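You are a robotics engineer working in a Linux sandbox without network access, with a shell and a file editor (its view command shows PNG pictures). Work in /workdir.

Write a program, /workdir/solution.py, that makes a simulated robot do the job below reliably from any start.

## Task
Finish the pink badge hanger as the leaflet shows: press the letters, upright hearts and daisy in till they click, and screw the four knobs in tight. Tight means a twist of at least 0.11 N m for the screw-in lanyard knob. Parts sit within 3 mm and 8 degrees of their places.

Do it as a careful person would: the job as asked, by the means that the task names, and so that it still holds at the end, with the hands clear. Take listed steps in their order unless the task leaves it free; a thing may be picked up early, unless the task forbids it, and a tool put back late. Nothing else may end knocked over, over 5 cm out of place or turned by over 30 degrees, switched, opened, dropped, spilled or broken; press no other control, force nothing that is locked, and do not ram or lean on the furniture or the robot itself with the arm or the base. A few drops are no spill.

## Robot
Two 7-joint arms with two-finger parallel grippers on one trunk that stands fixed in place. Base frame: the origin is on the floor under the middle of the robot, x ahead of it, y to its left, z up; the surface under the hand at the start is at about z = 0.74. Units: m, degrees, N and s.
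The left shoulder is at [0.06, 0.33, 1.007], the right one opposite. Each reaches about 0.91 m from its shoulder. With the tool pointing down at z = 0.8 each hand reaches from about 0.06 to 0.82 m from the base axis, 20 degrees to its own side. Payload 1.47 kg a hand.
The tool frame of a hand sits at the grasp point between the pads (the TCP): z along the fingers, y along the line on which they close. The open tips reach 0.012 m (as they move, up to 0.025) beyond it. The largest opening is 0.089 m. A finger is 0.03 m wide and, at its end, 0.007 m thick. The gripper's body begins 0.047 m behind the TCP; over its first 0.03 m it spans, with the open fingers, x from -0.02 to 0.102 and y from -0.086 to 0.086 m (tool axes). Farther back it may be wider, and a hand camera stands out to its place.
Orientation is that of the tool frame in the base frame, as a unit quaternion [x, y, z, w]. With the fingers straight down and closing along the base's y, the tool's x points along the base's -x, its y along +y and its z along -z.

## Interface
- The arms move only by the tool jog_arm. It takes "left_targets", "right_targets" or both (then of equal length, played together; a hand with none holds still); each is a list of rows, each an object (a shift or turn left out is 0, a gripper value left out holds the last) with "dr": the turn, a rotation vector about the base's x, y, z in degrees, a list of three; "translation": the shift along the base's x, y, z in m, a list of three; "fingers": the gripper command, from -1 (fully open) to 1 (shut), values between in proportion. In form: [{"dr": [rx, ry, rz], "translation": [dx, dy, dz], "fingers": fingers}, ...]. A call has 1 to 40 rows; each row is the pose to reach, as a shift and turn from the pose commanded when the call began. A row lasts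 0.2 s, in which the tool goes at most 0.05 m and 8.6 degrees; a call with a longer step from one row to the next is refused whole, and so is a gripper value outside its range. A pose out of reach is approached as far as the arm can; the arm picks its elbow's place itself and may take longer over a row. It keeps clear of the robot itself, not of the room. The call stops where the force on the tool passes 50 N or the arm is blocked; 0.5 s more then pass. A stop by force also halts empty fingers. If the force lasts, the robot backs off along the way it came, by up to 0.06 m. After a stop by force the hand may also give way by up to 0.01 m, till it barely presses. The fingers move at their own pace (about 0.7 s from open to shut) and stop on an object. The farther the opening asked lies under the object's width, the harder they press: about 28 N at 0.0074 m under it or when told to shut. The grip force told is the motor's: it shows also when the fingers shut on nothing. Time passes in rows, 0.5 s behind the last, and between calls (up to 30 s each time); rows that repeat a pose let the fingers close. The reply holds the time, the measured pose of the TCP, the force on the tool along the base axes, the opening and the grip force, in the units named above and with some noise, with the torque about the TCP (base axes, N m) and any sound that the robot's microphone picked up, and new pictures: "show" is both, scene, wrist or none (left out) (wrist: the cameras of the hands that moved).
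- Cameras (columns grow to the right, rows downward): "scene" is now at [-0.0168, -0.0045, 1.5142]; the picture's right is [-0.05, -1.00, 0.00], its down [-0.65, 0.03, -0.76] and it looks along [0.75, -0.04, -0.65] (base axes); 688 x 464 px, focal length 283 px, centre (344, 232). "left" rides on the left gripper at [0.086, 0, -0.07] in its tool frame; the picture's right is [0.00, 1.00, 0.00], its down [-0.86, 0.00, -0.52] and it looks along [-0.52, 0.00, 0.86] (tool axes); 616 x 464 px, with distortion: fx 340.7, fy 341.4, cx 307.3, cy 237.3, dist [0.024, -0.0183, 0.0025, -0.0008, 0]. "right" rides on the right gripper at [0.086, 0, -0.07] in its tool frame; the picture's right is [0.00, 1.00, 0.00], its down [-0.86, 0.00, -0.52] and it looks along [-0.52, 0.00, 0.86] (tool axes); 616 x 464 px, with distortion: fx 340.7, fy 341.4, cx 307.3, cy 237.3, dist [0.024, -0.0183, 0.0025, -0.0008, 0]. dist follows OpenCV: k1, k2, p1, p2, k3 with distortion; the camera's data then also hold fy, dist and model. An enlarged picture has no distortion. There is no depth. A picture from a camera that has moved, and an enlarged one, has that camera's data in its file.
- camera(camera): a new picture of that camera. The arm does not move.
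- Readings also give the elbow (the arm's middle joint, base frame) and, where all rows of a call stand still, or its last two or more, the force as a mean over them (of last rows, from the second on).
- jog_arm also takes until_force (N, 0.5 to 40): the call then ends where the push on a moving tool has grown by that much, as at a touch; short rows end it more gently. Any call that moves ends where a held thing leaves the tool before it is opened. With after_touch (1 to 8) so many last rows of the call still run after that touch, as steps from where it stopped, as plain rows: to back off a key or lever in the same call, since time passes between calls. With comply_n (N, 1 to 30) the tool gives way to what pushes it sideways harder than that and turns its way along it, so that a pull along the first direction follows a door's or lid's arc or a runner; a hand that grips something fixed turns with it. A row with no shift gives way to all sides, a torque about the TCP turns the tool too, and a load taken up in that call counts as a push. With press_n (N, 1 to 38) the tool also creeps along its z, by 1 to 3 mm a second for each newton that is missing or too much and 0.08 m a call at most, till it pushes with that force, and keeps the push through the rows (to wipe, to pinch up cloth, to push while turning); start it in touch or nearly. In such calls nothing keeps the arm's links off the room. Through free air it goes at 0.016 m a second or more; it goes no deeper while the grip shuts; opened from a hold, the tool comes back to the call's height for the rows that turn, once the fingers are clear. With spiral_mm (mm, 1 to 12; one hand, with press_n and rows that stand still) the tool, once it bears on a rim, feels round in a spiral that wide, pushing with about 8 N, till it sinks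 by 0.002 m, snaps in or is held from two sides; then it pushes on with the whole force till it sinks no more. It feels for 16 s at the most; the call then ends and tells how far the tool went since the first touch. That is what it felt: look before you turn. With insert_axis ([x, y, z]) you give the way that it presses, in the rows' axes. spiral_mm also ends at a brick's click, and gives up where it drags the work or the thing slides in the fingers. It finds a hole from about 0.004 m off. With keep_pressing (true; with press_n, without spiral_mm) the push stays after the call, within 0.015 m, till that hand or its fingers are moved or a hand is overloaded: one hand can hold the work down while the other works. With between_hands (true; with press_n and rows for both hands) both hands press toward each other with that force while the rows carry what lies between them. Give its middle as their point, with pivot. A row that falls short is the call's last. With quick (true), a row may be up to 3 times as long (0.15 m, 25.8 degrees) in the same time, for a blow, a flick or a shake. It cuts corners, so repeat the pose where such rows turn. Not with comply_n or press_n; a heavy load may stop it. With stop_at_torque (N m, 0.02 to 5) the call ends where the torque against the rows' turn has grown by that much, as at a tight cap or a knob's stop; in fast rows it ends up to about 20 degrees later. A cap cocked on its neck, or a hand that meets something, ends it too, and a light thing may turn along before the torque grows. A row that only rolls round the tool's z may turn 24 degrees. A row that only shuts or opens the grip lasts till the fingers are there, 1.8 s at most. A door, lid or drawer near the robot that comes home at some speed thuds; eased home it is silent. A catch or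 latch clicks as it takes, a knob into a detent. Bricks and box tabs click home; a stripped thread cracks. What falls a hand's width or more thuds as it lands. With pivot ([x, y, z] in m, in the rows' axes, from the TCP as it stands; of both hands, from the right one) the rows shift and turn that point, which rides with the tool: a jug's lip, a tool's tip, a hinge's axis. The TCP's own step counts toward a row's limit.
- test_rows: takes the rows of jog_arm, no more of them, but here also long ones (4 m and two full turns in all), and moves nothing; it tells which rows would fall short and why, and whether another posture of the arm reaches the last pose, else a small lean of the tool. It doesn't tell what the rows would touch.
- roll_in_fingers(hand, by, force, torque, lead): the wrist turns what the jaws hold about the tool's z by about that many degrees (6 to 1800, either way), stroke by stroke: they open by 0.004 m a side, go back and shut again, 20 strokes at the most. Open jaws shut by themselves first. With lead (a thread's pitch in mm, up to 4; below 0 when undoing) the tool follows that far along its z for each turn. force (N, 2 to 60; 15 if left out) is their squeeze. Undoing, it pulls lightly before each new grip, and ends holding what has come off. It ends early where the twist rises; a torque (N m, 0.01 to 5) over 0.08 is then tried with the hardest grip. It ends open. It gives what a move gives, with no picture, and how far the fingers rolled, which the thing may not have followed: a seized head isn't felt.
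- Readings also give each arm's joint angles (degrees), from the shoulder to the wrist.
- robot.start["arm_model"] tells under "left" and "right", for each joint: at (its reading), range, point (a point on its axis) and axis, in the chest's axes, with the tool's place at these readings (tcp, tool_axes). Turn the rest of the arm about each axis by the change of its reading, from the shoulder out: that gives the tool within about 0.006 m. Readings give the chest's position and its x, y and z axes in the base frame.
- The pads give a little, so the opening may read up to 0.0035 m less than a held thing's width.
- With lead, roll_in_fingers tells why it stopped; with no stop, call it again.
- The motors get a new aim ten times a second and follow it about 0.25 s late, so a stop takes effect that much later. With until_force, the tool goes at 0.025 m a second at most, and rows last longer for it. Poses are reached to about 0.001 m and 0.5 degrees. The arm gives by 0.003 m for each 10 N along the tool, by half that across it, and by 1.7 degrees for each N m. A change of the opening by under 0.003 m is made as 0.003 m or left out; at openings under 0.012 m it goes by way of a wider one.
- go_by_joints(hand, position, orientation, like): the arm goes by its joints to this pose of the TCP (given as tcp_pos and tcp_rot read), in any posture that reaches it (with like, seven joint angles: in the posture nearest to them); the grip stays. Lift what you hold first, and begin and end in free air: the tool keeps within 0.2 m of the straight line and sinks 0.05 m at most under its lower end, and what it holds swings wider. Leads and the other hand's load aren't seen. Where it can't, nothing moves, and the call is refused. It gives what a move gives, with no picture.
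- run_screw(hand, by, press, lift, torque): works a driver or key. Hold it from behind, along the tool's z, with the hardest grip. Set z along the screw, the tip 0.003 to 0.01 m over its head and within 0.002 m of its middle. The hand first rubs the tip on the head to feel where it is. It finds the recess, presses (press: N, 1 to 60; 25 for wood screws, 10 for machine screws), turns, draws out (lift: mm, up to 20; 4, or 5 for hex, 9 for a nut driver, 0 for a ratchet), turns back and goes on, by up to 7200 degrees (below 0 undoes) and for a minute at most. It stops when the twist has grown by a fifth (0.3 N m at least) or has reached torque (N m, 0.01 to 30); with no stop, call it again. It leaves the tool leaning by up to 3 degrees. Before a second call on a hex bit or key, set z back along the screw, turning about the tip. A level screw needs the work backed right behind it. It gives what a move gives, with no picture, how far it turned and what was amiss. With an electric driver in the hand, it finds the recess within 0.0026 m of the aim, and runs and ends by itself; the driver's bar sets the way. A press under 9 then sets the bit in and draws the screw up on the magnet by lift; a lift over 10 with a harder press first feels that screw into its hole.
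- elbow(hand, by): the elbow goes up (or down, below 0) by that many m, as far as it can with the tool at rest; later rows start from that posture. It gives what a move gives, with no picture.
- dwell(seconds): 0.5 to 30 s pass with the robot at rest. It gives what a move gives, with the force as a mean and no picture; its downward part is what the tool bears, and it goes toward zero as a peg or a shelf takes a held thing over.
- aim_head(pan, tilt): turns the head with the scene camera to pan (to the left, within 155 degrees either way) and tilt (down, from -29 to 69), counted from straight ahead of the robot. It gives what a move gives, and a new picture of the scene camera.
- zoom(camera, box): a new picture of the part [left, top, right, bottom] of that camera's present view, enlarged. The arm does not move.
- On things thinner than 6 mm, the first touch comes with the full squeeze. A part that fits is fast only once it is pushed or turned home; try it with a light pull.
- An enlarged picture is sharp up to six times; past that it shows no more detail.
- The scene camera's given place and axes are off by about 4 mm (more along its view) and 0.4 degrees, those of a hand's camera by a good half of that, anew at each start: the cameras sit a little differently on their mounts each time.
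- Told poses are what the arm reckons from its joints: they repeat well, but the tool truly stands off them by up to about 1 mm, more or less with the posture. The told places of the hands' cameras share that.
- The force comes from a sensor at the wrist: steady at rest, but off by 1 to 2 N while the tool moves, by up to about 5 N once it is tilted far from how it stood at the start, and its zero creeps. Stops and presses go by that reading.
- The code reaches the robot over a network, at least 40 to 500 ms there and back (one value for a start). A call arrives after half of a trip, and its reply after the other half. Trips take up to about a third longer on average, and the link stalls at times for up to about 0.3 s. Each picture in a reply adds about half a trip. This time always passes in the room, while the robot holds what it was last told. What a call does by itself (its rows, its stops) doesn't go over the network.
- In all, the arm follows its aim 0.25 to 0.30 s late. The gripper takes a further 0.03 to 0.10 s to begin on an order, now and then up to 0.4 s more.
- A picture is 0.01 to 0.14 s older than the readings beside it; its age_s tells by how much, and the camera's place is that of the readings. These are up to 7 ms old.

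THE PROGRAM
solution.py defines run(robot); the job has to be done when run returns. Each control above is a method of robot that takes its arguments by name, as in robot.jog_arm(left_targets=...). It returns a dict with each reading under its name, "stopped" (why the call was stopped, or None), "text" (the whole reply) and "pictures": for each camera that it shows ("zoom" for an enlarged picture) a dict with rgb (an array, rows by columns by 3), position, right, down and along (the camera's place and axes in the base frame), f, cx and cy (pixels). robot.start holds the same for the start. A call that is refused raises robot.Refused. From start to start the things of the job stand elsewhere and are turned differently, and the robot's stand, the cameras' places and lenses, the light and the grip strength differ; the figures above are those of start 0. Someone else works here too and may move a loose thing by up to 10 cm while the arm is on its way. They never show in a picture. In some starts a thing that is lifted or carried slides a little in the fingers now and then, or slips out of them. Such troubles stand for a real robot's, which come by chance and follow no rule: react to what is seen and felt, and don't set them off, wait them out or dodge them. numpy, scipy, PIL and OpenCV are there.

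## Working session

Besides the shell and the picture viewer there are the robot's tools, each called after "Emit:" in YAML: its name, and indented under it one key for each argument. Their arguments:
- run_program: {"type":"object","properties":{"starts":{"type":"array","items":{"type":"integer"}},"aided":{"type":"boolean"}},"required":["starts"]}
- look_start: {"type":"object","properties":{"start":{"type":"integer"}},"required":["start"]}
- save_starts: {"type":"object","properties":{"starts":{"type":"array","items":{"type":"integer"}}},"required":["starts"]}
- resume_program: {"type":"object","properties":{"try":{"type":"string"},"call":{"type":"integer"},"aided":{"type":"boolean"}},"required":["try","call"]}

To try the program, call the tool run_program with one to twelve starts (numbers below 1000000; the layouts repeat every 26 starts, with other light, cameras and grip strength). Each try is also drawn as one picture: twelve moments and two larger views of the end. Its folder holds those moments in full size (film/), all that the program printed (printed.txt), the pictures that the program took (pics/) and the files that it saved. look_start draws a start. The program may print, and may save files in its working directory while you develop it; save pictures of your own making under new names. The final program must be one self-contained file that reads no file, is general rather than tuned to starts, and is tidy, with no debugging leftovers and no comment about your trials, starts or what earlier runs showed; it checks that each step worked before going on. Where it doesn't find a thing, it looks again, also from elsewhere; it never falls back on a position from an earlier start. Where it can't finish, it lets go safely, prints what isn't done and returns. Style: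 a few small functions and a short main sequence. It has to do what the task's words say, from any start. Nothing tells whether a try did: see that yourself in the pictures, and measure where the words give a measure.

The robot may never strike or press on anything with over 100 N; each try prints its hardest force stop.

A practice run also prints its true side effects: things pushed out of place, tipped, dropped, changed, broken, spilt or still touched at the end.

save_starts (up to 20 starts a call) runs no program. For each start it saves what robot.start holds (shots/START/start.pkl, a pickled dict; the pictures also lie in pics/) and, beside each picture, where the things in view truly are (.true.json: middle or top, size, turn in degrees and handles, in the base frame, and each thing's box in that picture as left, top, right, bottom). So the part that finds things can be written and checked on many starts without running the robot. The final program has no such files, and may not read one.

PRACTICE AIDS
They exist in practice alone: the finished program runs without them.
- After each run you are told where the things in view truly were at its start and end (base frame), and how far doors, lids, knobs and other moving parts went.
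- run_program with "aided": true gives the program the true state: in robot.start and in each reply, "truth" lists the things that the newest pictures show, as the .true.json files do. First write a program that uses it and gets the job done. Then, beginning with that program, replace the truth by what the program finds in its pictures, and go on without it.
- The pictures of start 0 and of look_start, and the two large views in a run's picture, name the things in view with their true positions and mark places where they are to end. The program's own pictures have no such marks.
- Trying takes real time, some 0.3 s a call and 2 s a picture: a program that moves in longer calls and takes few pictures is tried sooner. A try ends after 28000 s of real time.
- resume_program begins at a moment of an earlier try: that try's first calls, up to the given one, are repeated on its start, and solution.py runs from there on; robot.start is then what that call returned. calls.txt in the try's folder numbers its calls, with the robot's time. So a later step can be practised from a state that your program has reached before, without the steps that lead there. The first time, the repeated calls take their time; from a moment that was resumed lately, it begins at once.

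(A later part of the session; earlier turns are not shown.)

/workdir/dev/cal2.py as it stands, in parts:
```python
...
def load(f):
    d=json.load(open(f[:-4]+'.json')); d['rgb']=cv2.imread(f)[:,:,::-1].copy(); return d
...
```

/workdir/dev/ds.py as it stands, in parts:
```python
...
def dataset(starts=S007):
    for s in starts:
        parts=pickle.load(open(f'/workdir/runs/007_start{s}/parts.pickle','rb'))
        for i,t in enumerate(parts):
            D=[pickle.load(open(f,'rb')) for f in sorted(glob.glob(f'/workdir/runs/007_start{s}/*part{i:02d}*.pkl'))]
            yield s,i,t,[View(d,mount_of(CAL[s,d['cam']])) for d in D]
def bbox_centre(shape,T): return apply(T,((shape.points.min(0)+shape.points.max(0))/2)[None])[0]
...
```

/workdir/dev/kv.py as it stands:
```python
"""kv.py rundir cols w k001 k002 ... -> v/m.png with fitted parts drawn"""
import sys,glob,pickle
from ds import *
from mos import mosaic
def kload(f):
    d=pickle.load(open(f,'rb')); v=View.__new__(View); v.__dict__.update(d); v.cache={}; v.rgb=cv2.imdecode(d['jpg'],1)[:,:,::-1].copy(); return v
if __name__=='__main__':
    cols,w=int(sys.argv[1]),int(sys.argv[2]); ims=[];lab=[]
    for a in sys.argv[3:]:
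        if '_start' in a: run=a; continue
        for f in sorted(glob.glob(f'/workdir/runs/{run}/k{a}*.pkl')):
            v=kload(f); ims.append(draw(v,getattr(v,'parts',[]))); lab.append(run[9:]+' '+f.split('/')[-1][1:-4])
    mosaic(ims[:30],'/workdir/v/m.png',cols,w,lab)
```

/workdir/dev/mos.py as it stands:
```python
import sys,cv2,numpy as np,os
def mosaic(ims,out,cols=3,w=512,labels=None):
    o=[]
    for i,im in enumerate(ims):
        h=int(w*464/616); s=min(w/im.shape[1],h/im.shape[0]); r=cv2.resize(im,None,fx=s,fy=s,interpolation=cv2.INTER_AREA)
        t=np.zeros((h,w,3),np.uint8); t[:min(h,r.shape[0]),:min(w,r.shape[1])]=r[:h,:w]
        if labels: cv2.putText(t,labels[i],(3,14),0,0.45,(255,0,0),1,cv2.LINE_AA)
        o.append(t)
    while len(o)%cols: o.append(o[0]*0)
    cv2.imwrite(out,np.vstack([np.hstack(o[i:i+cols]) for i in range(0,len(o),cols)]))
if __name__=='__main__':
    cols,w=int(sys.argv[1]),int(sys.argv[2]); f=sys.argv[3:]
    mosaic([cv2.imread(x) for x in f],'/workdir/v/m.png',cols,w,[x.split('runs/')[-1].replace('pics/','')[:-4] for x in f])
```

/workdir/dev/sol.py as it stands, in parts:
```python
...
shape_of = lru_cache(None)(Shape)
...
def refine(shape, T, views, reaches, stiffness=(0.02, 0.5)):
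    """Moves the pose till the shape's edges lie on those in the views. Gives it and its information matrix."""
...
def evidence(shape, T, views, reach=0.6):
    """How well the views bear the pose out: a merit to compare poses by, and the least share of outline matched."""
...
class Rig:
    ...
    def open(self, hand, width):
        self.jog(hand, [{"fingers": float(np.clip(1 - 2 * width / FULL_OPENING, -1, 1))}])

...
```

```bash
cd /workdir/dev; python ba1.py 2>&1 | head -30; cat ../runs/010_start25/calls.txt | head -20; head -20 ../runs/010_start25/trace.txt
```

```text
0 right [19, 18, 19, 5, 5] fix [-1.6 -2.9  2.5] [0.14 0.08 0.06] plaque [ 0.18 -0.37  0.73] -0.04 rms 0.11
0 left [16, 19, 18, 4, 5] fix [-3.  -1.   0.9] [0.06 0.34 0.15] plaque [-0.29  0.36  0.63] 0.06 rms 0.15
5 right [19, 19, 19, 4, 5] fix [-0.1 -0.4  1.8] [-0.08 -0.19 -0.2 ] plaque [ 0.32 -0.7   0.41] -0.0 rms 0.12
5 left [16, 19, 18, 4, 6] fix [-0.2 -0.7 -2.9] [ 0.03 -0.07  0.33] plaque [-1.05  0.63  1.18] 0.03 rms 0.13
8 right [19, 19, 19, 4, 7] fix [ 0.6  1.1 -1.8] [-0.07 -0.07 -0.02] plaque [0.08 0.26 0.18] -0.0 rms 0.23
8 left [15, 19, 19, 4, 7] fix [ 0.8 -0.3 -1.1] [ 0.05 -0.06 -0.14] plaque [-0.55 -0.12  1.17] -0.01 rms 0.09
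10 right [19, 19, 18, 0, 4] fix [-0.7 -0.8 -2.5] [-0.07 -0.11  0.11] plaque [-0.49 -0.8  -0.51] -0.1 rms 0.20
10 left [15, 19, 19, 4, 7] fix [-2.3  1.4  1.1] [-0.02 -0.11  0.04] plaque [-0.73 -1.05 -0.35] -0.05 rms 0.16
11 right [19, 19, 19, 5, 9] fix [ 0.9 -2.7  1.2] [0.08 0.03 0.05] plaque [-1.39  0.25 -0.19] -0.02 rms 0.12
11 left [15, 19, 19, 4, 8] fix [-1.   0.9 -1.5] [ 0.3  -0.02 -0.03] plaque [-1.97 -0.91  0.68] -0.11 rms 0.16
13 right [19, 19, 17, 0, 4] fix [ 0.2 -0.1 -0.5] [ 0.08  0.01 -0.15] plaque [-0.29 -0.46 -0.03] -0.12 rms 0.25
13 left [15, 19, 19, 4, 7] fix [0.7 0.9 0.3] [ 0.11 -0.16 -0.2 ] plaque [0.05 0.76 0.52] 0.04 rms 0.20
20 right [19, 19, 18, 0, 4] fix [-1.2  0.5  2.4] [-0.04  0.16  0.15] plaque [-1.17 -0.56  0.35] 0.01 rms 0.15
20 left [15, 15, 19, 4, 7] fix [ 0.  -0.8  2.5] [ 0.1  -0.23  0.06] plaque [-0.45  0.31 -0.23] -0.09 rms 0.26
22 right [19, 19, 19, 4, 9] fix [0.4 0.6 0.3] [0.06 0.14 0.28] plaque [-0.81 -1.9   0.55] -0.18 rms 0.15
22 left [15, 16, 19, 4, 7] fix [-0.2  1.8  3.6] [ 0.02 -0.01  0.09] plaque [0.82 1.49 0.86] 0.14 rms 0.17
25 right [19, 19, 19, 4, 9] fix [-0.1  0.6  2.8] [-0.28 -0.05 -0.16] plaque [ 0.74 -1.65 -2.24] 0.07 rms 0.58
25 left [13, 19, 18, 4, 9] fix [3.6 2.4 5.3] [ 0.28  0.23 -0.1 ] plaque [-1.83  1.43  0.59] 0.16 rms 0.21
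14 right [19, 18, 19, 5, 9] fix [-0.5 -0.5  1.4] [ 0.26 -0.06  0.04] plaque [-0.49  1.37  0.44] 0.02 rms 0.16
14 left [18, 19, 18, 4, 5] fix [-0.2 -2.3  2.7] [-0.11  0.17  0.2 ] plaque [-0.26  0.23  1.21] -0.0 rms 0.17
3 right [19, 18, 19, 5, 9] fix [-0.6 -0.7  1.1] [ 0.01 -0.05  0.05] plaque [-0.41  0.53 -0.1 ] -0.0 rms 0.14
3 left [18, 19, 18, 4, 6] fix [ 0.   0.3 -1.4] [-0.04 -0.01  0.09] plaque [-0.74 -0.81  0.83] -0.06 rms 0.16
1 right [19, 19, 19, 5, 5] fix [-0.1  0.1 -3.5] [ 0.   -0.03 -0.09] plaque [ 0.16 -1.1   0.5 ] -0.03 rms 0.14
1 left [19, 19, 19, 4, 5] fix [ 0.7 -1.2  2.2] [-0.    0.19 -0.15] plaque [-0.75  0.71  0.4 ] 0.08 rms 0.13
[[28.5, 171.92], [16.49, 140.41], [40.5, 140.43], [20.5, 87.64], [20.51, 65.25], [16.51, 39.45], [40.48, 39.45], [8.48, -25.53], [48.5, -25.52], [16.5, -64.53], [40.5, -64.51], [8.51, -127.49], [48.48, -127.51], [28.49, -171.97], [-35.48, 139.93], [-35.5, 64.95], [-35.47, -0.04], [-35.49, -65.03], [-35.49, -140.02]]
1 5.4 s go_by_joints
2 6.9 s go_by_joints
3 7.0 s camera
4 11.6 s go_by_joints
5 11.7 s camera
6 13.4 s go_by_joints
7 13.5 s camera
8 15.9 s go_by_joints
9 19.9 s go_by_joints
10 20.0 s camera
11 21.1 s go_by_joints
12 21.2 s camera
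13 22.9 s go_by_joints
14 23.0 s camera
15 26.0 s go_by_joints
16 26.0 s zoom
17 26.2 s zoom
18 26.3 s zoom
19 28.7 s go_by_joints
20 28.7 s camera
#1 go_by_joints left {} t=5.4 p [ 329.7  430.2 1000.2] F [0.0, -0.3, -0.2] M [0.04, 0.01, 0.0] w 0.0888 stop None
#2 go_by_joints right {} t=6.9 p [ 490.2 -133.3  931.4] F [0.0, 0.1, 0.2] M [-0.03, -0.01, -0.01] w 0.0888 stop None
#3 go_by_joints right {} t=11.6 p [ 554.3 -198.   931.6] F [0.2, 0.1, -0.1] M [-0.02, 0.02, 0.01] w 0.0888 stop None
#4 go_by_joints right {} t=13.4 p [ 576.4 -125.1  947.4] F [0.1, -0.1, 0.0] M [0.02, 0.02, 0.0] w 0.0888 stop None
#5 go_by_joints right {} t=15.9 p [ 329.6 -484.6 1000.2] F [0.3, 0.5, 0.2] M [-0.07, 0.03, 0.0] w 0.0888 stop None
#6 go_by_joints left {} t=19.9 p [509.5  14.6 934.9] F [-0.1, -0.4, -0.3] M [0.01, -0.01, 0.03] w 0.0888 stop None
#7 go_by_joints left {} t=21.1 p [563.4  53.3 930. ] F [-0.1, -0.5, -0.1] M [0.02, -0.03, 0.02] w 0.0888 stop None
#8 go_by_joints left {} t=22.9 p [617.   14.7 934.5] F [-0.3, -0.4, -0.2] M [0.01, -0.03, 0.02] w 0.0888 stop None
#9 go_by_joints left {} t=26.0 p [329.3 430.5 999.8] F [0.1, -0.4, -0.3] M [0.07, 0.02, 0.0] w 0.0888 stop None
#10 go_by_joints left {} t=28.7 p [714.9 236.6 859.8] F [-0.1, -0.2, -0.3] M [0.04, -0.01, 0.01] w 0.0888 stop None
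#11 go_by_joints left {} t=31.7 p [424.7 154.3 860.4] F [0.5, -0.2, -0.5] M [0.07, 0.06, 0.03] w 0.0888 stop None
#12 go_by_joints left {} t=37.0 p [734.8 156.6 860.4] F [0.4, -0.4, -0.4] M [0.08, 0.03, 0.05] w 0.0888 stop None
#13 go_by_joints left {} t=40.6 p [515.8 126.7 860.2] F [0.0, -0.5, -0.4] M [0.11, -0.01, 0.03] w 0.0888 stop None
#14 go_by_joints left {} t=44.2 p [701.2  97.1 860. ] F [0.2, -0.4, -0.2] M [0.07, 0.02, 0.04] w 0.0888 stop None
#15 go_by_joints left {} t=45.7 p [642.5  28.7 860.3] F [0.2, -0.3, -0.1] M [0.06, 0.04, 0.02] w 0.0888 stop None
#16 go_by_joints left {} t=48.5 p [728.9 -85.8 859.4] F [-0.3, -0.3, -0.3] M [0.03, -0.04, 0.05] w 0.0888 stop None
#17 go_by_joints left {} t=51.5 p [ 329.1  430.  1000. ] F [0.1, -0.3, 0.1] M [0.04, 0.02, 0.0] w 0.0888 stop None
#18 go_by_joints right {} t=53.6 p [ 713.9 -247.1  860.3] F [0.4, 0.1, 0.2] M [0.01, 0.05, -0.01] w 0.0888 stop None
#19 go_by_joints right {} t=56.6 p [ 393.6 -379.9  860.4] F [0.0, 0.1, -0.4] M [-0.04, 0.05, 0.01] w 0.0888 stop None
#20 go_by_joints right {} t=59.4 p [ 736.8 -374.7  859.8] F [0.4, 0.2, 0.3] M [-0.01, 0.05, -0.04] w 0.0888 stop None
```

```bash
cd /workdir; cat dev/ev1.py; cat dev/ev2.py; grep -n "roll_in\|^19[0-9]\|^20[0-9]" runs/010_start0/calls.txt | head -40; tail -3 runs/010_start0/calls.txt
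cat > solution.py <<'E'
import sys; sys.path.insert(0,'/workdir/dev')
import numpy as np
def show(tag,r):
    print(tag,'t',r['clock'],'stop',str(r['stopped'])[:90],'p',r['right_tcp_pos'],'F',r['right_force'],'M',r['right_ft_torque'],'w',r['right_gripper_width'],r['right_finger_force'],{k:r[k] for k in r if k in('heard','fingers rolled','strokes') or 'torque' in k and 'mean' in k})
def run(robot):
    r=robot.dwell(seconds=.5); show('start',r); print(r['text'])
    r=robot.jog_arm(right_targets=[{'fingers':1}]*3); show('shut',r)
    for i in range(8):
        r=robot.jog_arm(right_targets=[{'dr':[0,0,-0.5]}]*3); show('turn %d'%i,r)
        if abs(r['right_ft_torque'][2])>0.16: break
    r=robot.jog_arm(right_targets=[{'fingers':.2}]*2); show('open',r)
    for t in (.16,.2,.25,.3,.4,.5,.7,1.0):
        r=robot.roll_in_fingers(hand='right',by=90,lead=1.25,torque=t); show('T%.2f'%t,r)
        if 'heard' in r: break
E
```

```text
from ds import *
from mos import mosaic
nv=int(sys.argv[1]); starts=[int(a) for a in sys.argv[2:]] or S007
rng=np.random.default_rng(0); bad=[];lab=[];out={};t0=time.time();n=0;errs=[]
for s,i,t,V in dataset(starts):
    k=kind_of(t['name']); kinds=LETTERS if k in LETTERS else (k,)
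    p=np.array(t['centre'])+rng.normal(0,0.003,3)+[0,0,0.003]
    r=recognise(kinds,V[:nv],p); m,sh,kk,T=r[0]; n+=1
    e=(bbox_centre(shape_of(kk),T)-t['centre'])*1000; dt=tilt(T)-t['tilt']
    alt=[x[0] for x in r if x[2]!=kk or turn_between(shape_of(kk),x[3],T)>0.2]
    out[s,i]=(kk,T); gap=m-(alt[0] if alt else 0); errs.append(np.r_[e,dt,sh])
    if kk!=k or norm(e)>3.5 or abs(dt)>3 or sh<0.6 or gap<8:
        print(s,i,k,kk,'err',e.round(1),'tilt',t['tilt'],round(tilt(T),1),'merit %.0f share %.2f gap %.0f'%(m,sh,gap))
        for v in V: bad.append(draw(v,[(kk,T)])); lab.append(f'{s} {i} {k}')
errs=np.array(errs); print(n,(time.time()-t0)/n,'s each; median',np.median(errs,0),'mad',np.median(abs(errs-np.median(errs,0)),0))
if bad: mosaic(bad[:24],'/workdir/v/m.png',6,256,lab)
pickle.dump(out,open(f'/workdir/dev/fit{nv}.pickle','wb'))
ims=[]
from ds import *
for s in [int(a) for a in sys.argv[1:]] or S007:
    F=sorted(glob.glob(f'/workdir/runs/007_start{s}/*headzoom.pkl')); V=[View(pickle.load(open(f,'rb'))) for f in F]
    x=(CAL[s,'left'][6:]+CAL[s,'right'][6:])/2; board=pose(turn(2,x[3]),x[:3]); c=x[1]; t=time.time()
    m,_,e=calibrate(V,board,1e-4); sp=[]
    for v,side in zip(V,(-1,1)):
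        lo=np.array([.3,c+min(-.03,side*.5),.759]); hi=np.array([.86,c+max(0.03,side*.52),.759])
        sp+=[x for x in spots_in(v,board,[]) if x[2][1]>c-.49]
    parts=pickle.load(open(f'/workdir/runs/007_start{s}/parts.pickle','rb')); out=''
    for fam in TINT:
        T=np.array([p['centre'] for p in parts if shape_of(kind_of(p['name'])).family==fam]); S=[x for x in sp if x[1]==fam]
        d=norm(T[:,None,:2]-np.array([x[2][:2] for x in S]),axis=-1); sc=np.array([x[0] for x in S])
        tr=np.where(d<.025,sc,0); fa=np.where(d.min(0)>=.025,sc,0)
        out+=' | %s %.2f/%.2f(%.2f,%.2f) e%.0f'%(fam[0],tr.max(1).min(),fa.max(),S[fa.argmax()][2][0]-.557,S[fa.argmax()][2][1]-c,d[np.arange(len(T)),tr.argmax(1)].max()*1000)
    if tr.max(1).min()<.4:
        p=T[tr.max(1).argmin()]; v=V[int(p[1]>c)]; u=np.int32(v.project(p)); ims.append(cv2.resize(cv2.getRectSubPix(v.rgb,(120,90),tuple(map(float,u)))[:,:,::-1],(360,270))); out+=str(p)
    print(s,'%.1fs'%(time.time()-t),out)
cv2.imwrite('/workdir/v/m.png',np.hstack(ims[:4]))
190:190 326.9 s jog_arm
191:191 329.3 s jog_arm
192:192 329.5 s zoom
193:193 332.2 s go_by_joints
194:194 332.3 s zoom
195:195 332.5 s camera
196:196 333.9 s jog_arm
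197:197 336.4 s jog_arm
198:198 338.2 s jog_arm
199:199 364.9 s roll_in_fingers
200:200 365.0 s zoom
201:201 392.4 s roll_in_fingers
202:202 392.5 s zoom
203:203 419.6 s roll_in_fingers
204:204 419.7 s zoom
205:205 446.8 s roll_in_fingers
206:206 446.9 s zoom
207:207 474.5 s roll_in_fingers
208:208 474.6 s zoom
209:209 508.8 s roll_in_fingers
211:211 520.5 s roll_in_fingers
213:213 532.0 s roll_in_fingers
215:215 543.8 s roll_in_fingers
217 545.1 s jog_arm
218 547.7 s jog_arm
219 547.8 s camera
```

Emit:
resume_program:
  try: "010_start0"
  call: 209

```text
start 0: the program ran to its end; ended at 644 s after 19 calls; force stops 0; side effects: none; picture: runs/011_start0/film.png
truly, at the start (base frame, m): pegged letter b middle [0.74, 0.178, 0.757], turned -4.0 degrees; pegged letter a middle [0.527, -0.312, 0.763], turned 180.0 degrees; pegged letter d middle [0.61, -0.312, 0.763], turned 0.0 degrees; pegged letter g middle [0.448, 0.243, 0.76], turned -16.0 degrees; pegged letter e middle [0.758, 0.271, 0.757], turned 55.0 degrees; pegged letter s middle [0.435, -0.203, 0.751], turned 177.0 degrees; wooden heart middle [0.472, 0.347, 0.759], turned 176.0 degrees; wooden heart middle [0.72, -0.182, 0.759], turned -57.0 degrees; wooden daisy middle [0.744, 0.087, 0.76], turned -134.0 degrees; screw-in lanyard knob middle [0.681, 0.163, 0.76], turned -34.0 degrees; screw-in lanyard knob middle [0.72, -0.264, 0.76], turned 84.0 degrees; screw-in lanyard knob middle [0.766, 0.01, 0.755], turned -9.0 degrees; screw-in lanyard knob middle [0.466, -0.354, 0.76], turned -114.0 degrees; drilled pink plaque middle [0.557, -0.025, 0.759], turned -90.0 degrees; badge hanger work board middle [0.602, -0.025, 0.75], turned -90.0 degrees
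truly, at the end (base frame, m): pegged letter b middle [0.74, 0.178, 0.757], turned -4.0 degrees; pegged letter a middle [0.585, 0.051, 0.77], turned -90.0 degrees; pegged letter d middle [0.611, -0.312, 0.763], turned 0.0 degrees; pegged letter g middle [0.585, -0.051, 0.77], turned -90.0 degrees; pegged letter e middle [0.759, 0.271, 0.757], turned 55.0 degrees; pegged letter s middle [0.435, -0.203, 0.751], turned 177.0 degrees; wooden heart middle [0.473, 0.347, 0.759], turned 176.0 degrees; wooden heart middle [0.585, -0.198, 0.77], turned -93.0 degrees; wooden daisy middle [0.521, -0.026, 0.771], turned -175.0 degrees; screw-in lanyard knob middle [0.681, 0.163, 0.76], turned -35.0 degrees; screw-in lanyard knob middle [0.521, -0.091, 0.786], turned -172.0 degrees; screw-in lanyard knob middle [0.467, -0.354, 0.76], turned -114.0 degrees; drilled pink plaque middle [0.557, -0.026, 0.759], turned -90.0 degrees; badge hanger work board middle [0.603, -0.025, 0.75], turned -90.0 degrees; badge hanger leaflet middle [0.886, -0.01, 0.873], turned -90.0 degrees; fabric paint middle [0.474, 0.74, 0.831], turned -90.0 degrees
.0], [0.0, 0.0, 1.0]]
head pan, tilt: [-3.0, 40.9]
shut t 511.5 stop None p [0.5209, -0.0904, 0.8171] F [0.0, -0.2, -0.4] M [0.01, 0.03, -0.1] w 0.0249 27.7 {}
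turn 0 t 512.8 stop None p [0.5209, -0.0904, 0.8171] F [0.1, -0.1, -0.5] M [0.0, 0.02, 0.1] w 0.0249 27.8 {}
turn 1 t 514.0 stop None p [0.5209, -0.0904, 0.8171] F [0.1, -0.1, -0.5] M [0.01, 0.01, 0.11] w 0.0249 27.7 {}
turn 2 t 515.3 stop None p [0.5209, -0.0904, 0.8172] F [0.0, 0.0, -0.4] M [0.0, 0.01, 0.11] w 0.0249 27.6 {}
turn 3 t 516.6 stop None p [0.5209, -0.0904, 0.8172] F [0.2, 0.1, -0.5] M [-0.01, 0.03, 0.11] w 0.0249 27.9 {}
turn 4 t 517.9 stop None p [0.5209, -0.0903, 0.8172] F [0.2, -0.1, -0.6] M [0.01, 0.02, 0.14] w 0.0249 27.7 {}
turn 5 t 519.1 stop None p [0.5209, -0.0903, 0.8172] F [0.2, -0.1, -0.6] M [0.01, 0.03, 0.16] w 0.0249 27.7 {}
turn 6 t 520.4 stop None p [0.5209, -0.0903, 0.8172] F [0.3, -0.1, -0.6] M [0.01, 0.04, 0.14] w 0.0249 27.7 {}
turn 7 t 521.7 stop None p [0.5209, -0.0903, 0.8172] F [0.3, -0.2, -0.6] M [0.01, 0.03, 0.22] w 0.0249 27.5 {}
open t 522.9 stop None p [0.5209, -0.0903, 0.8172] F [0.2, -0.1, -0.7] M [0.02, 0.02, -0.02] w 0.0351 0.0 {}
T0.16 t 534.5 stop the twist at the wrist rose to the torque asked for p [0.5215, -0.0904, 0.8174] F [0.2, -0.1, -0.4] M [0.02, 0.03, -0.03] w 0.0363 0.0 {'fingers rolled': 0.0, 'strokes': 2}
T0.20 t 546.7 stop the twist at the wrist rose to the torque asked for p [0.5214, -0.0914, 0.8175] F [0.0, 0.1, -0.4] M [-0.01, 0.0, -0.03] w 0.0372 0.0 {'fingers rolled': 2.0, 'strokes': 2}
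T0.25 t 558.6 stop the twist at the wrist rose to the torque asked for p [0.5212, -0.091, 0.8177] F [0.0, 0.0, -0.5] M [0.0, 0.0, -0.02] w 0.0363 0.1 {'fingers rolled': 1.0, 'strokes': 2}
T0.30 t 573.6 stop the twist at the wrist rose to the torque asked for p [0.5212, -0.0906, 0.8176] F [0.2, -0.2, -0.3] M [0.01, 0.02, -0.03] w 0.036 0.0 {'fingers rolled': 41.0, 'strokes': 2}
T0.40 t 589.5 stop None p [0.5216, -0.0906, 0.8177] F [-0.3, -0.1, -0.5] M [0.01, -0.04, -0.02] w 0.0363 0.0 {'fingers rolled': 90.0, 'strokes': 2}
T0.50 t 611.1 stop None p [0.5216, -0.091, 0.8182] F [0.1, -0.2, -0.7] M [0.02, 0.03, -0.04] w 0.0372 0.1 {'fingers rolled': 90.0, 'strokes': 2}
T0.70 t 624.2 stop None p [0.5216, -0.091, 0.8179] F [0.1, -0.1, -0.8] M [0.01, 0.03, -0.01] w 0.0363 0.2 {'fingers rolled': 90.0, 'strokes': 2}
T1.00 t 644.4 stop None p [0.5214, -0.0908, 0.8182] F [0.2, -0.1, -0.9] M [0.01, 0.02, -0.03] w 0.0372 0.0 {'fingers rolled': 90.0, 'strokes': 2}
```

```bash
cd /workdir/dev; (python ev1.py 1 > ev1_1.txt 2>&1; cp ../v/m.png ../v/m1.png) & python ev1.py 2 > ev1_2.txt 2>&1; wait; echo single; cat ev1_1.txt; echo two; cat ev1_2.txt
```

```text
single
0 1 A A err [1.  0.1 0.9] tilt 0 4.1 merit 65 share 0.72 gap 8
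0 6 heart heart err [-0.2  0.3 -1.4] tilt 40 38.9 merit 56 share 0.93 gap 7
0 8 daisy daisy err [-0.5  0.5  5.4] tilt 0 2.1 merit 49 share 0.90 gap 11
5 5 S S err [-0.7 -2.8  5.4] tilt 180 152.1 merit -34 share 0.38 gap 7
5 7 heart heart err [-2.7  0.1 -6.3] tilt 90 91.4 merit 34 share 0.87 gap 13
5 8 daisy daisy err [-0.1  0.8  6.5] tilt 0 6.0 merit 54 share 0.93 gap 9
8 6 heart heart err [ 0.4 -0.3  0.8] tilt 0 3.3 merit 46 share 0.93 gap 10
8 8 daisy daisy err [-0.2 -0.5  6.5] tilt 0 1.5 merit 56 share 0.96 gap 10
10 8 daisy daisy err [-0.2 -1.5  4.5] tilt 0 3.6 merit 54 share 0.95 gap 11
10 10 knob knob err [ 0.5  0.1 -3.6] tilt 83 83.4 merit 87 share 0.86 gap 68
10 11 knob knob err [-0.4 -0.5 -3.9] tilt 83 84.2 merit 101 share 0.85 gap 78
11 6 heart heart err [-0.4 -1.4  0.2] tilt 180 172.9 merit 64 share 0.93 gap 19
11 8 daisy daisy err [-1.3 -0.5  5.1] tilt 0 6.4 merit 47 share 0.87 gap 9
13 8 daisy daisy err [ 0.6 -1.5  5.6] tilt 0 2.1 merit 55 share 0.96 gap 12
13 11 knob knob err [ 1.8 -1.5 -2.4] tilt 83 86.0 merit 73 share 0.82 gap 42
20 6 heart heart err [ 0.4 -0.2  0.1] tilt 0 3.5 merit 45 share 0.93 gap 7
20 8 daisy daisy err [-0.2  0.5  5.8] tilt 180 179.6 merit 80 share 0.94 gap 27
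22 8 daisy daisy err [0.1 2.2 4.9] tilt 90 90.4 merit 63 share 0.64 gap 16
25 1 A A err [ 3.2 -0.2 -2.1] tilt 25 24.8 merit 86 share 0.77 gap 13
25 2 D D err [ 2.5 -2.4 -1.2] tilt 0 0.3 merit 107 share 0.89 gap 18
25 5 S S err [ 2.5 -2.3 -1.6] tilt 180 179.7 merit 140 share 0.83 gap 144
25 7 heart heart err [ 2.4 -1.  -3.3] tilt 32 31.4 merit 55 share 0.85 gap 4
25 8 daisy daisy err [-1.8  0.9  5.6] tilt 0 4.1 merit 55 share 0.95 gap 11
25 9 knob knob err [ 1.8 -0.3 -3.6] tilt 65 65.1 merit 89 share 0.83 gap 99
25 11 knob knob err [ 2.4 -2.3 -4.3] tilt 83 84.0 merit 105 share 0.86 gap 124
25 12 knob knob err [ 1.   0.5 -4.3] tilt 83 83.5 merit 106 share 0.90 gap 106
14 6 heart heart err [ 0.8  0.7 -3.6] tilt 90 92.2 merit 50 share 0.78 gap 3
14 8 daisy daisy err [ 0.7 -0.5  5.5] tilt 0 0.2 merit 53 share 0.94 gap 11
3 1 A D err [ 4.  -8.8  9.4] tilt 90 89.8 merit 45 share 0.78 gap 6
3 6 heart heart err [ 0.1 -0.3 -0.1] tilt 34 33.4 merit 63 share 0.92 gap 7
3 8 daisy daisy err [ 0.3 -0.1  5.7] tilt 0 5.1 merit 54 share 0.93 gap 7
1 8 daisy daisy err [ 0.9 -0.8  4.4] tilt 34 33.1 merit 56 share 0.79 gap 12
156 0.443919212390215 s each; median [-0.029 -0.11  -0.443  0.157  0.866] mad [0.661 0.648 1.147 0.744 0.036]
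two
0 4 E E err [0.4 1.  0.5] tilt 34 33.3 merit 241 share 0.55 gap 90
0 8 daisy daisy err [-0.3  0.6  0.5] tilt 0 1.7 merit 54 share 0.40 gap 25
5 1 A A err [-7.5  0.8  0.1] tilt 90 91.0 merit 46 share 0.45 gap 4
5 3 G G err [-0.9  0.8  0.1] tilt 19 19.3 merit 238 share 0.54 gap 198
5 8 daisy daisy err [-0.6  0.4  0.4] tilt 0 2.2 merit 40 share 0.38 gap 26
8 8 daisy daisy err [ 0.4 -0.3  0.9] tilt 0 2.1 merit 47 share 0.42 gap 23
10 1 A A err [-0.5  0.7 -2.6] tilt 6 5.5 merit 127 share 0.52 gap 30
10 2 D D err [-0.4 -0.1 -3.4] tilt 16 15.5 merit 140 share 0.56 gap 45
10 5 S S err [-1.1  1.  -2.2] tilt 0 0.6 merit 94 share 0.25 gap 180
10 6 heart heart err [ 0.2 -0.7 -0.3] tilt 90 91.5 merit 105 share 0.44 gap 74
10 7 heart heart err [-1.   0.8 -2.7] tilt 90 89.0 merit 68 share 0.41 gap 28
10 8 daisy daisy err [-0.3 -0.9 -0.9] tilt 0 1.7 merit 48 share 0.39 gap 21
10 10 knob knob err [-0.2  0.2 -3. ] tilt 83 83.5 merit 117 share 0.40 gap 117
10 11 knob knob err [-0.6 -0.6 -2.8] tilt 83 83.0 merit 120 share 0.58 gap 120
11 9 knob knob err [-1.2 -0.9  0.5] tilt 89 89.1 merit 99 share 0.43 gap 99
13 1 A A err [-0.6 -0.9  1.1] tilt 0 0.8 merit 132 share 0.56 gap 42
13 4 E E err [-0.9 -0.1 -0.6] tilt 0 0.8 merit 73 share 0.42 gap 69
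13 5 S S err [-0.4 -0.4  2. ] tilt 0 0.7 merit 94 share 0.48 gap 223
13 7 heart heart err [-0.5 -0.7  1.2] tilt 90 88.7 merit 37 share 0.27 gap 9
13 8 daisy daisy err [-0.  -1.   1.1] tilt 0 1.3 merit 31 share 0.23 gap 23
13 9 knob knob err [ 1.3 -1.3  1.7] tilt 83 83.0 merit 64 share 0.45 gap 64
13 12 knob knob err [ 1.6 -1.2 -0.1] tilt 83 82.8 merit 105 share 0.59 gap 105
20 3 G G err [ 0.6 -0.1 -0. ] tilt 34 32.7 merit 113 share 0.37 gap 134
20 4 E E err [0.9 0.  0.1] tilt 23 23.3 merit 272 share 0.57 gap 107
20 5 S S err [-0.8 -0.2 -0.1] tilt 0 0.4 merit 89 share 0.32 gap 224
20 8 daisy daisy err [-0.1  0.9  0.2] tilt 180 177.9 merit 62 share 0.40 gap 22
22 2 D D err [-2.3 -0.7  0. ] tilt 24 24.1 merit 156 share 0.39 gap 74
22 5 S S err [-1.2 -1.8 -0.4] tilt 0 0.4 merit 128 share 0.49 gap 258
22 7 heart heart err [-1.7 -2.   0.1] tilt 40 40.4 merit 58 share 0.45 gap 38
22 11 knob knob err [-1.  -0.8  1.6] tilt 83 82.0 merit 54 share 0.49 gap 54
25 0 B B err [-2.9  0.3 -1.8] tilt 25 25.1 merit 131 share 0.50 gap 162
25 2 D D err [ 2.3 -2.3 -2.5] tilt 0 0.9 merit 155 share 0.61 gap 32
25 3 G G err [-1.4  1.4  0.7] tilt 0 0.2 merit 85 share 0.23 gap 135
25 5 S S err [ 2.6 -2.2 -2.8] tilt 180 179.8 merit 274 share 0.70 gap 335
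25 7 heart heart err [ 2.3 -1.4 -0.9] tilt 32 30.4 merit 31 share 0.39 gap 11
25 8 daisy daisy err [-1.9  1.5  0.4] tilt 0 1.8 merit 42 share 0.41 gap 24
25 9 knob knob err [ 1.3 -0.4 -1.5] tilt 65 64.7 merit 74 share 0.34 gap 152
25 11 knob knob err [ 1.3 -2.  -1.4] tilt 83 84.4 merit -4 share 0.22 gap -4
25 12 knob knob err [ 1.1  0.2 -0.5] tilt 83 83.2 merit 61 share 0.33 gap 61
14 6 heart heart err [-0.  -0.   0.5] tilt 90 90.2 merit 52 share 0.38 gap 28
14 8 daisy daisy err [-0.  -0.3  1.2] tilt 0 1.6 merit 44 share 0.47 gap 17
14 9 knob knob err [1.  0.4 0.7] tilt 65 64.9 merit 112 share 0.52 gap 195
14 12 knob knob err [ 0.2  1.  -0.2] tilt 98 99.1 merit 125 share 0.56 gap 125
3 1 A A err [ 0.4 -0.1 -0.9] tilt 90 90.0 merit 92 share 0.55 gap 7
3 4 E E err [-0.2 -1.3  0.5] tilt 26 26.1 merit 226 share 0.33 gap 94
3 8 daisy daisy err [-0.1 -0.7  0.7] tilt 0 1.7 merit 56 share 0.42 gap 16
3 9 knob knob err [ 0.  -1.1  0.2] tilt 83 83.7 merit 135 share 0.57 gap 135
3 11 knob knob err [ 0.3 -0.7  0.6] tilt 83 84.4 merit 48 share 0.32 gap 48
1 2 D D err [ 0.7 -1.2 -0.3] tilt 16 15.8 merit 217 share 0.60 gap 72
1 3 G G err [-0.7  0.6 -0. ] tilt 25 25.1 merit 189 share 0.53 gap 186
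1 4 E E err [-0.3  0.9 -0.4] tilt 24 23.3 merit 189 share 0.39 gap 87
1 5 S S err [ 0.2 -0.6  0.1] tilt 0 0.8 merit 118 share 0.57 gap 226
1 7 heart heart err [ 0.5 -0.7  0.3] tilt 90 91.1 merit 67 share 0.54 gap 58
156 0.8688924847505032 s each; median [-0.14  -0.102  0.06   0.141  0.652] mad [0.573 0.643 0.396 0.371 0.09 ]
```

```bash
cd /workdir
cd dev; python kv.py 3 600 ../runs/010_start0 041 042 043 047 050 051
```

```text
(no output)
```

View /workdir/v/m.png

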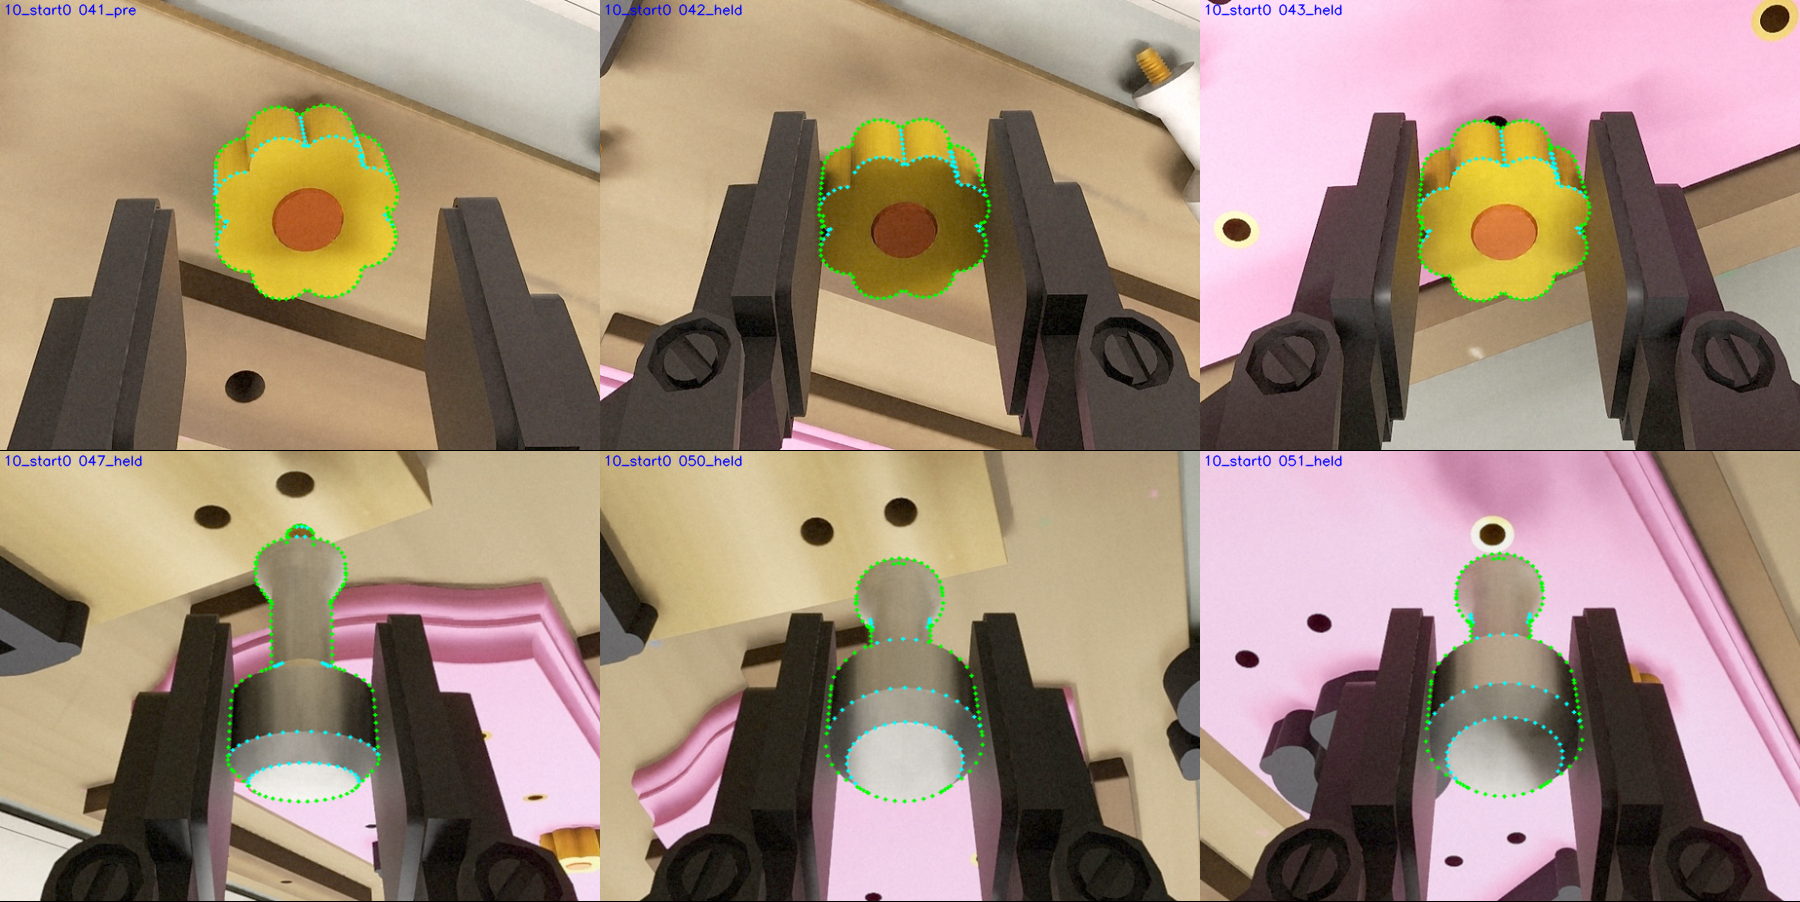

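```bash
cd /workdir/dev; cat > sc.py <<'E'
from ds import *
F=pickle.load(open('fit2.pickle','rb')); R={}
for s,i,t,V in dataset():
    k,T=F[s,i]; sh=shape_of(k)
    if s==25: continue
    for v in V:
        T1=refine(sh,T,[v],(2,1.3,.8,.6,.6,.6))[0]; m,share=evidence(sh,T1,[v])
        c=bbox_centre(sh,T1); tr=np.array(t['centre'])
        if share>.7: R.setdefault(k,[]).append((norm(tr-v.eye)/norm(c-v.eye),t['tilt'],share))
for k,r in R.items():
    r=np.array(r); print(k,len(r),'scale %.4f +- %.4f'%(np.median(r[:,0]),r[:,0].std()),'share %.2f'%r[:,2].mean(),' flat %.4f'%np.median(r[r[:,1]<10,0]) if (r[:,1]<10).any() else '')
# daisy yaw convention
for s,i,t,V in dataset():
    k,T=F[s,i]
    if k in('daisy','heart','B') and t['tilt']<10: print(k,s,t['yaw'],round((np.degrees(np.arctan2(T[1,0],T[0,0]))-t['yaw'])%(45 if k=='daisy' else 360),1),t.get('size'))
E
python sc.py; grep -h -o '"name": "wooden daisy[^}]*}' ../shots/0/pics/*.true.json | head -2
```

```text
B 21 scale 1.0022 +- 0.0036 share 0.81  flat 1.0032
A 21 scale 1.0015 +- 0.0058 share 0.80  flat 1.0016
D 21 scale 1.0007 +- 0.0034 share 0.84  flat 1.0050
G 20 scale 1.0004 +- 0.0028 share 0.84  flat 1.0004
E 17 scale 1.0002 +- 0.0034 share 0.78  flat 1.0043
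S 21 scale 1.0010 +- 0.0033 share 0.83  flat 1.0020
heart 43 scale 0.9938 +- 0.0084 share 0.86  flat 0.9980
daisy 20 scale 1.0199 +- 0.0057 share 0.86  flat 1.0205
knob 87 scale 0.9932 +- 0.0043 share 0.84 
daisy 0 -134.0 0.1 [0.031, 0.031, 0.022]
B 5 -174.0 89.7 [0.041, 0.052, 0.022]
daisy 5 112.0 0.1 [0.031, 0.031, 0.022]
B 8 -102.0 90.1 [0.041, 0.052, 0.022]
heart 8 -90.0 90.1 [0.03, 0.026, 0.022]
daisy 8 -31.0 44.9 [0.031, 0.031, 0.022]
daisy 10 -90.0 44.9 [0.031, 0.031, 0.022]
B 11 -90.0 90.0 [0.041, 0.052, 0.022]
daisy 11 -123.0 0.1 [0.031, 0.031, 0.022]
B 13 -90.0 90.0 [0.041, 0.052, 0.022]
daisy 13 -16.0 45.0 [0.031, 0.031, 0.022]
heart 20 -90.0 89.7 [0.03, 0.026, 0.022]
daisy 25 61.0 44.8 [0.031, 0.031, 0.022]
daisy 14 25.0 44.9 [0.031, 0.031, 0.022]
B 3 -141.0 89.7 [0.041, 0.052, 0.022]
daisy 3 104.0 44.9 [0.031, 0.031, 0.022]
"name": "wooden daisy", "centre": [0.744, 0.087, 0.76], "size": [0.031, 0.031, 0.022], "yaw": -134.0, "tilt": 0, "foot_top_z": [0.749, 0.772], "box": [115, 333, 125, 344]}
"name": "wooden daisy", "centre": [0.744, 0.087, 0.76], "size": [0.031, 0.031, 0.022], "yaw": -134.0, "tilt": 0, "foot_top_z": [0.749, 0.772]}
```

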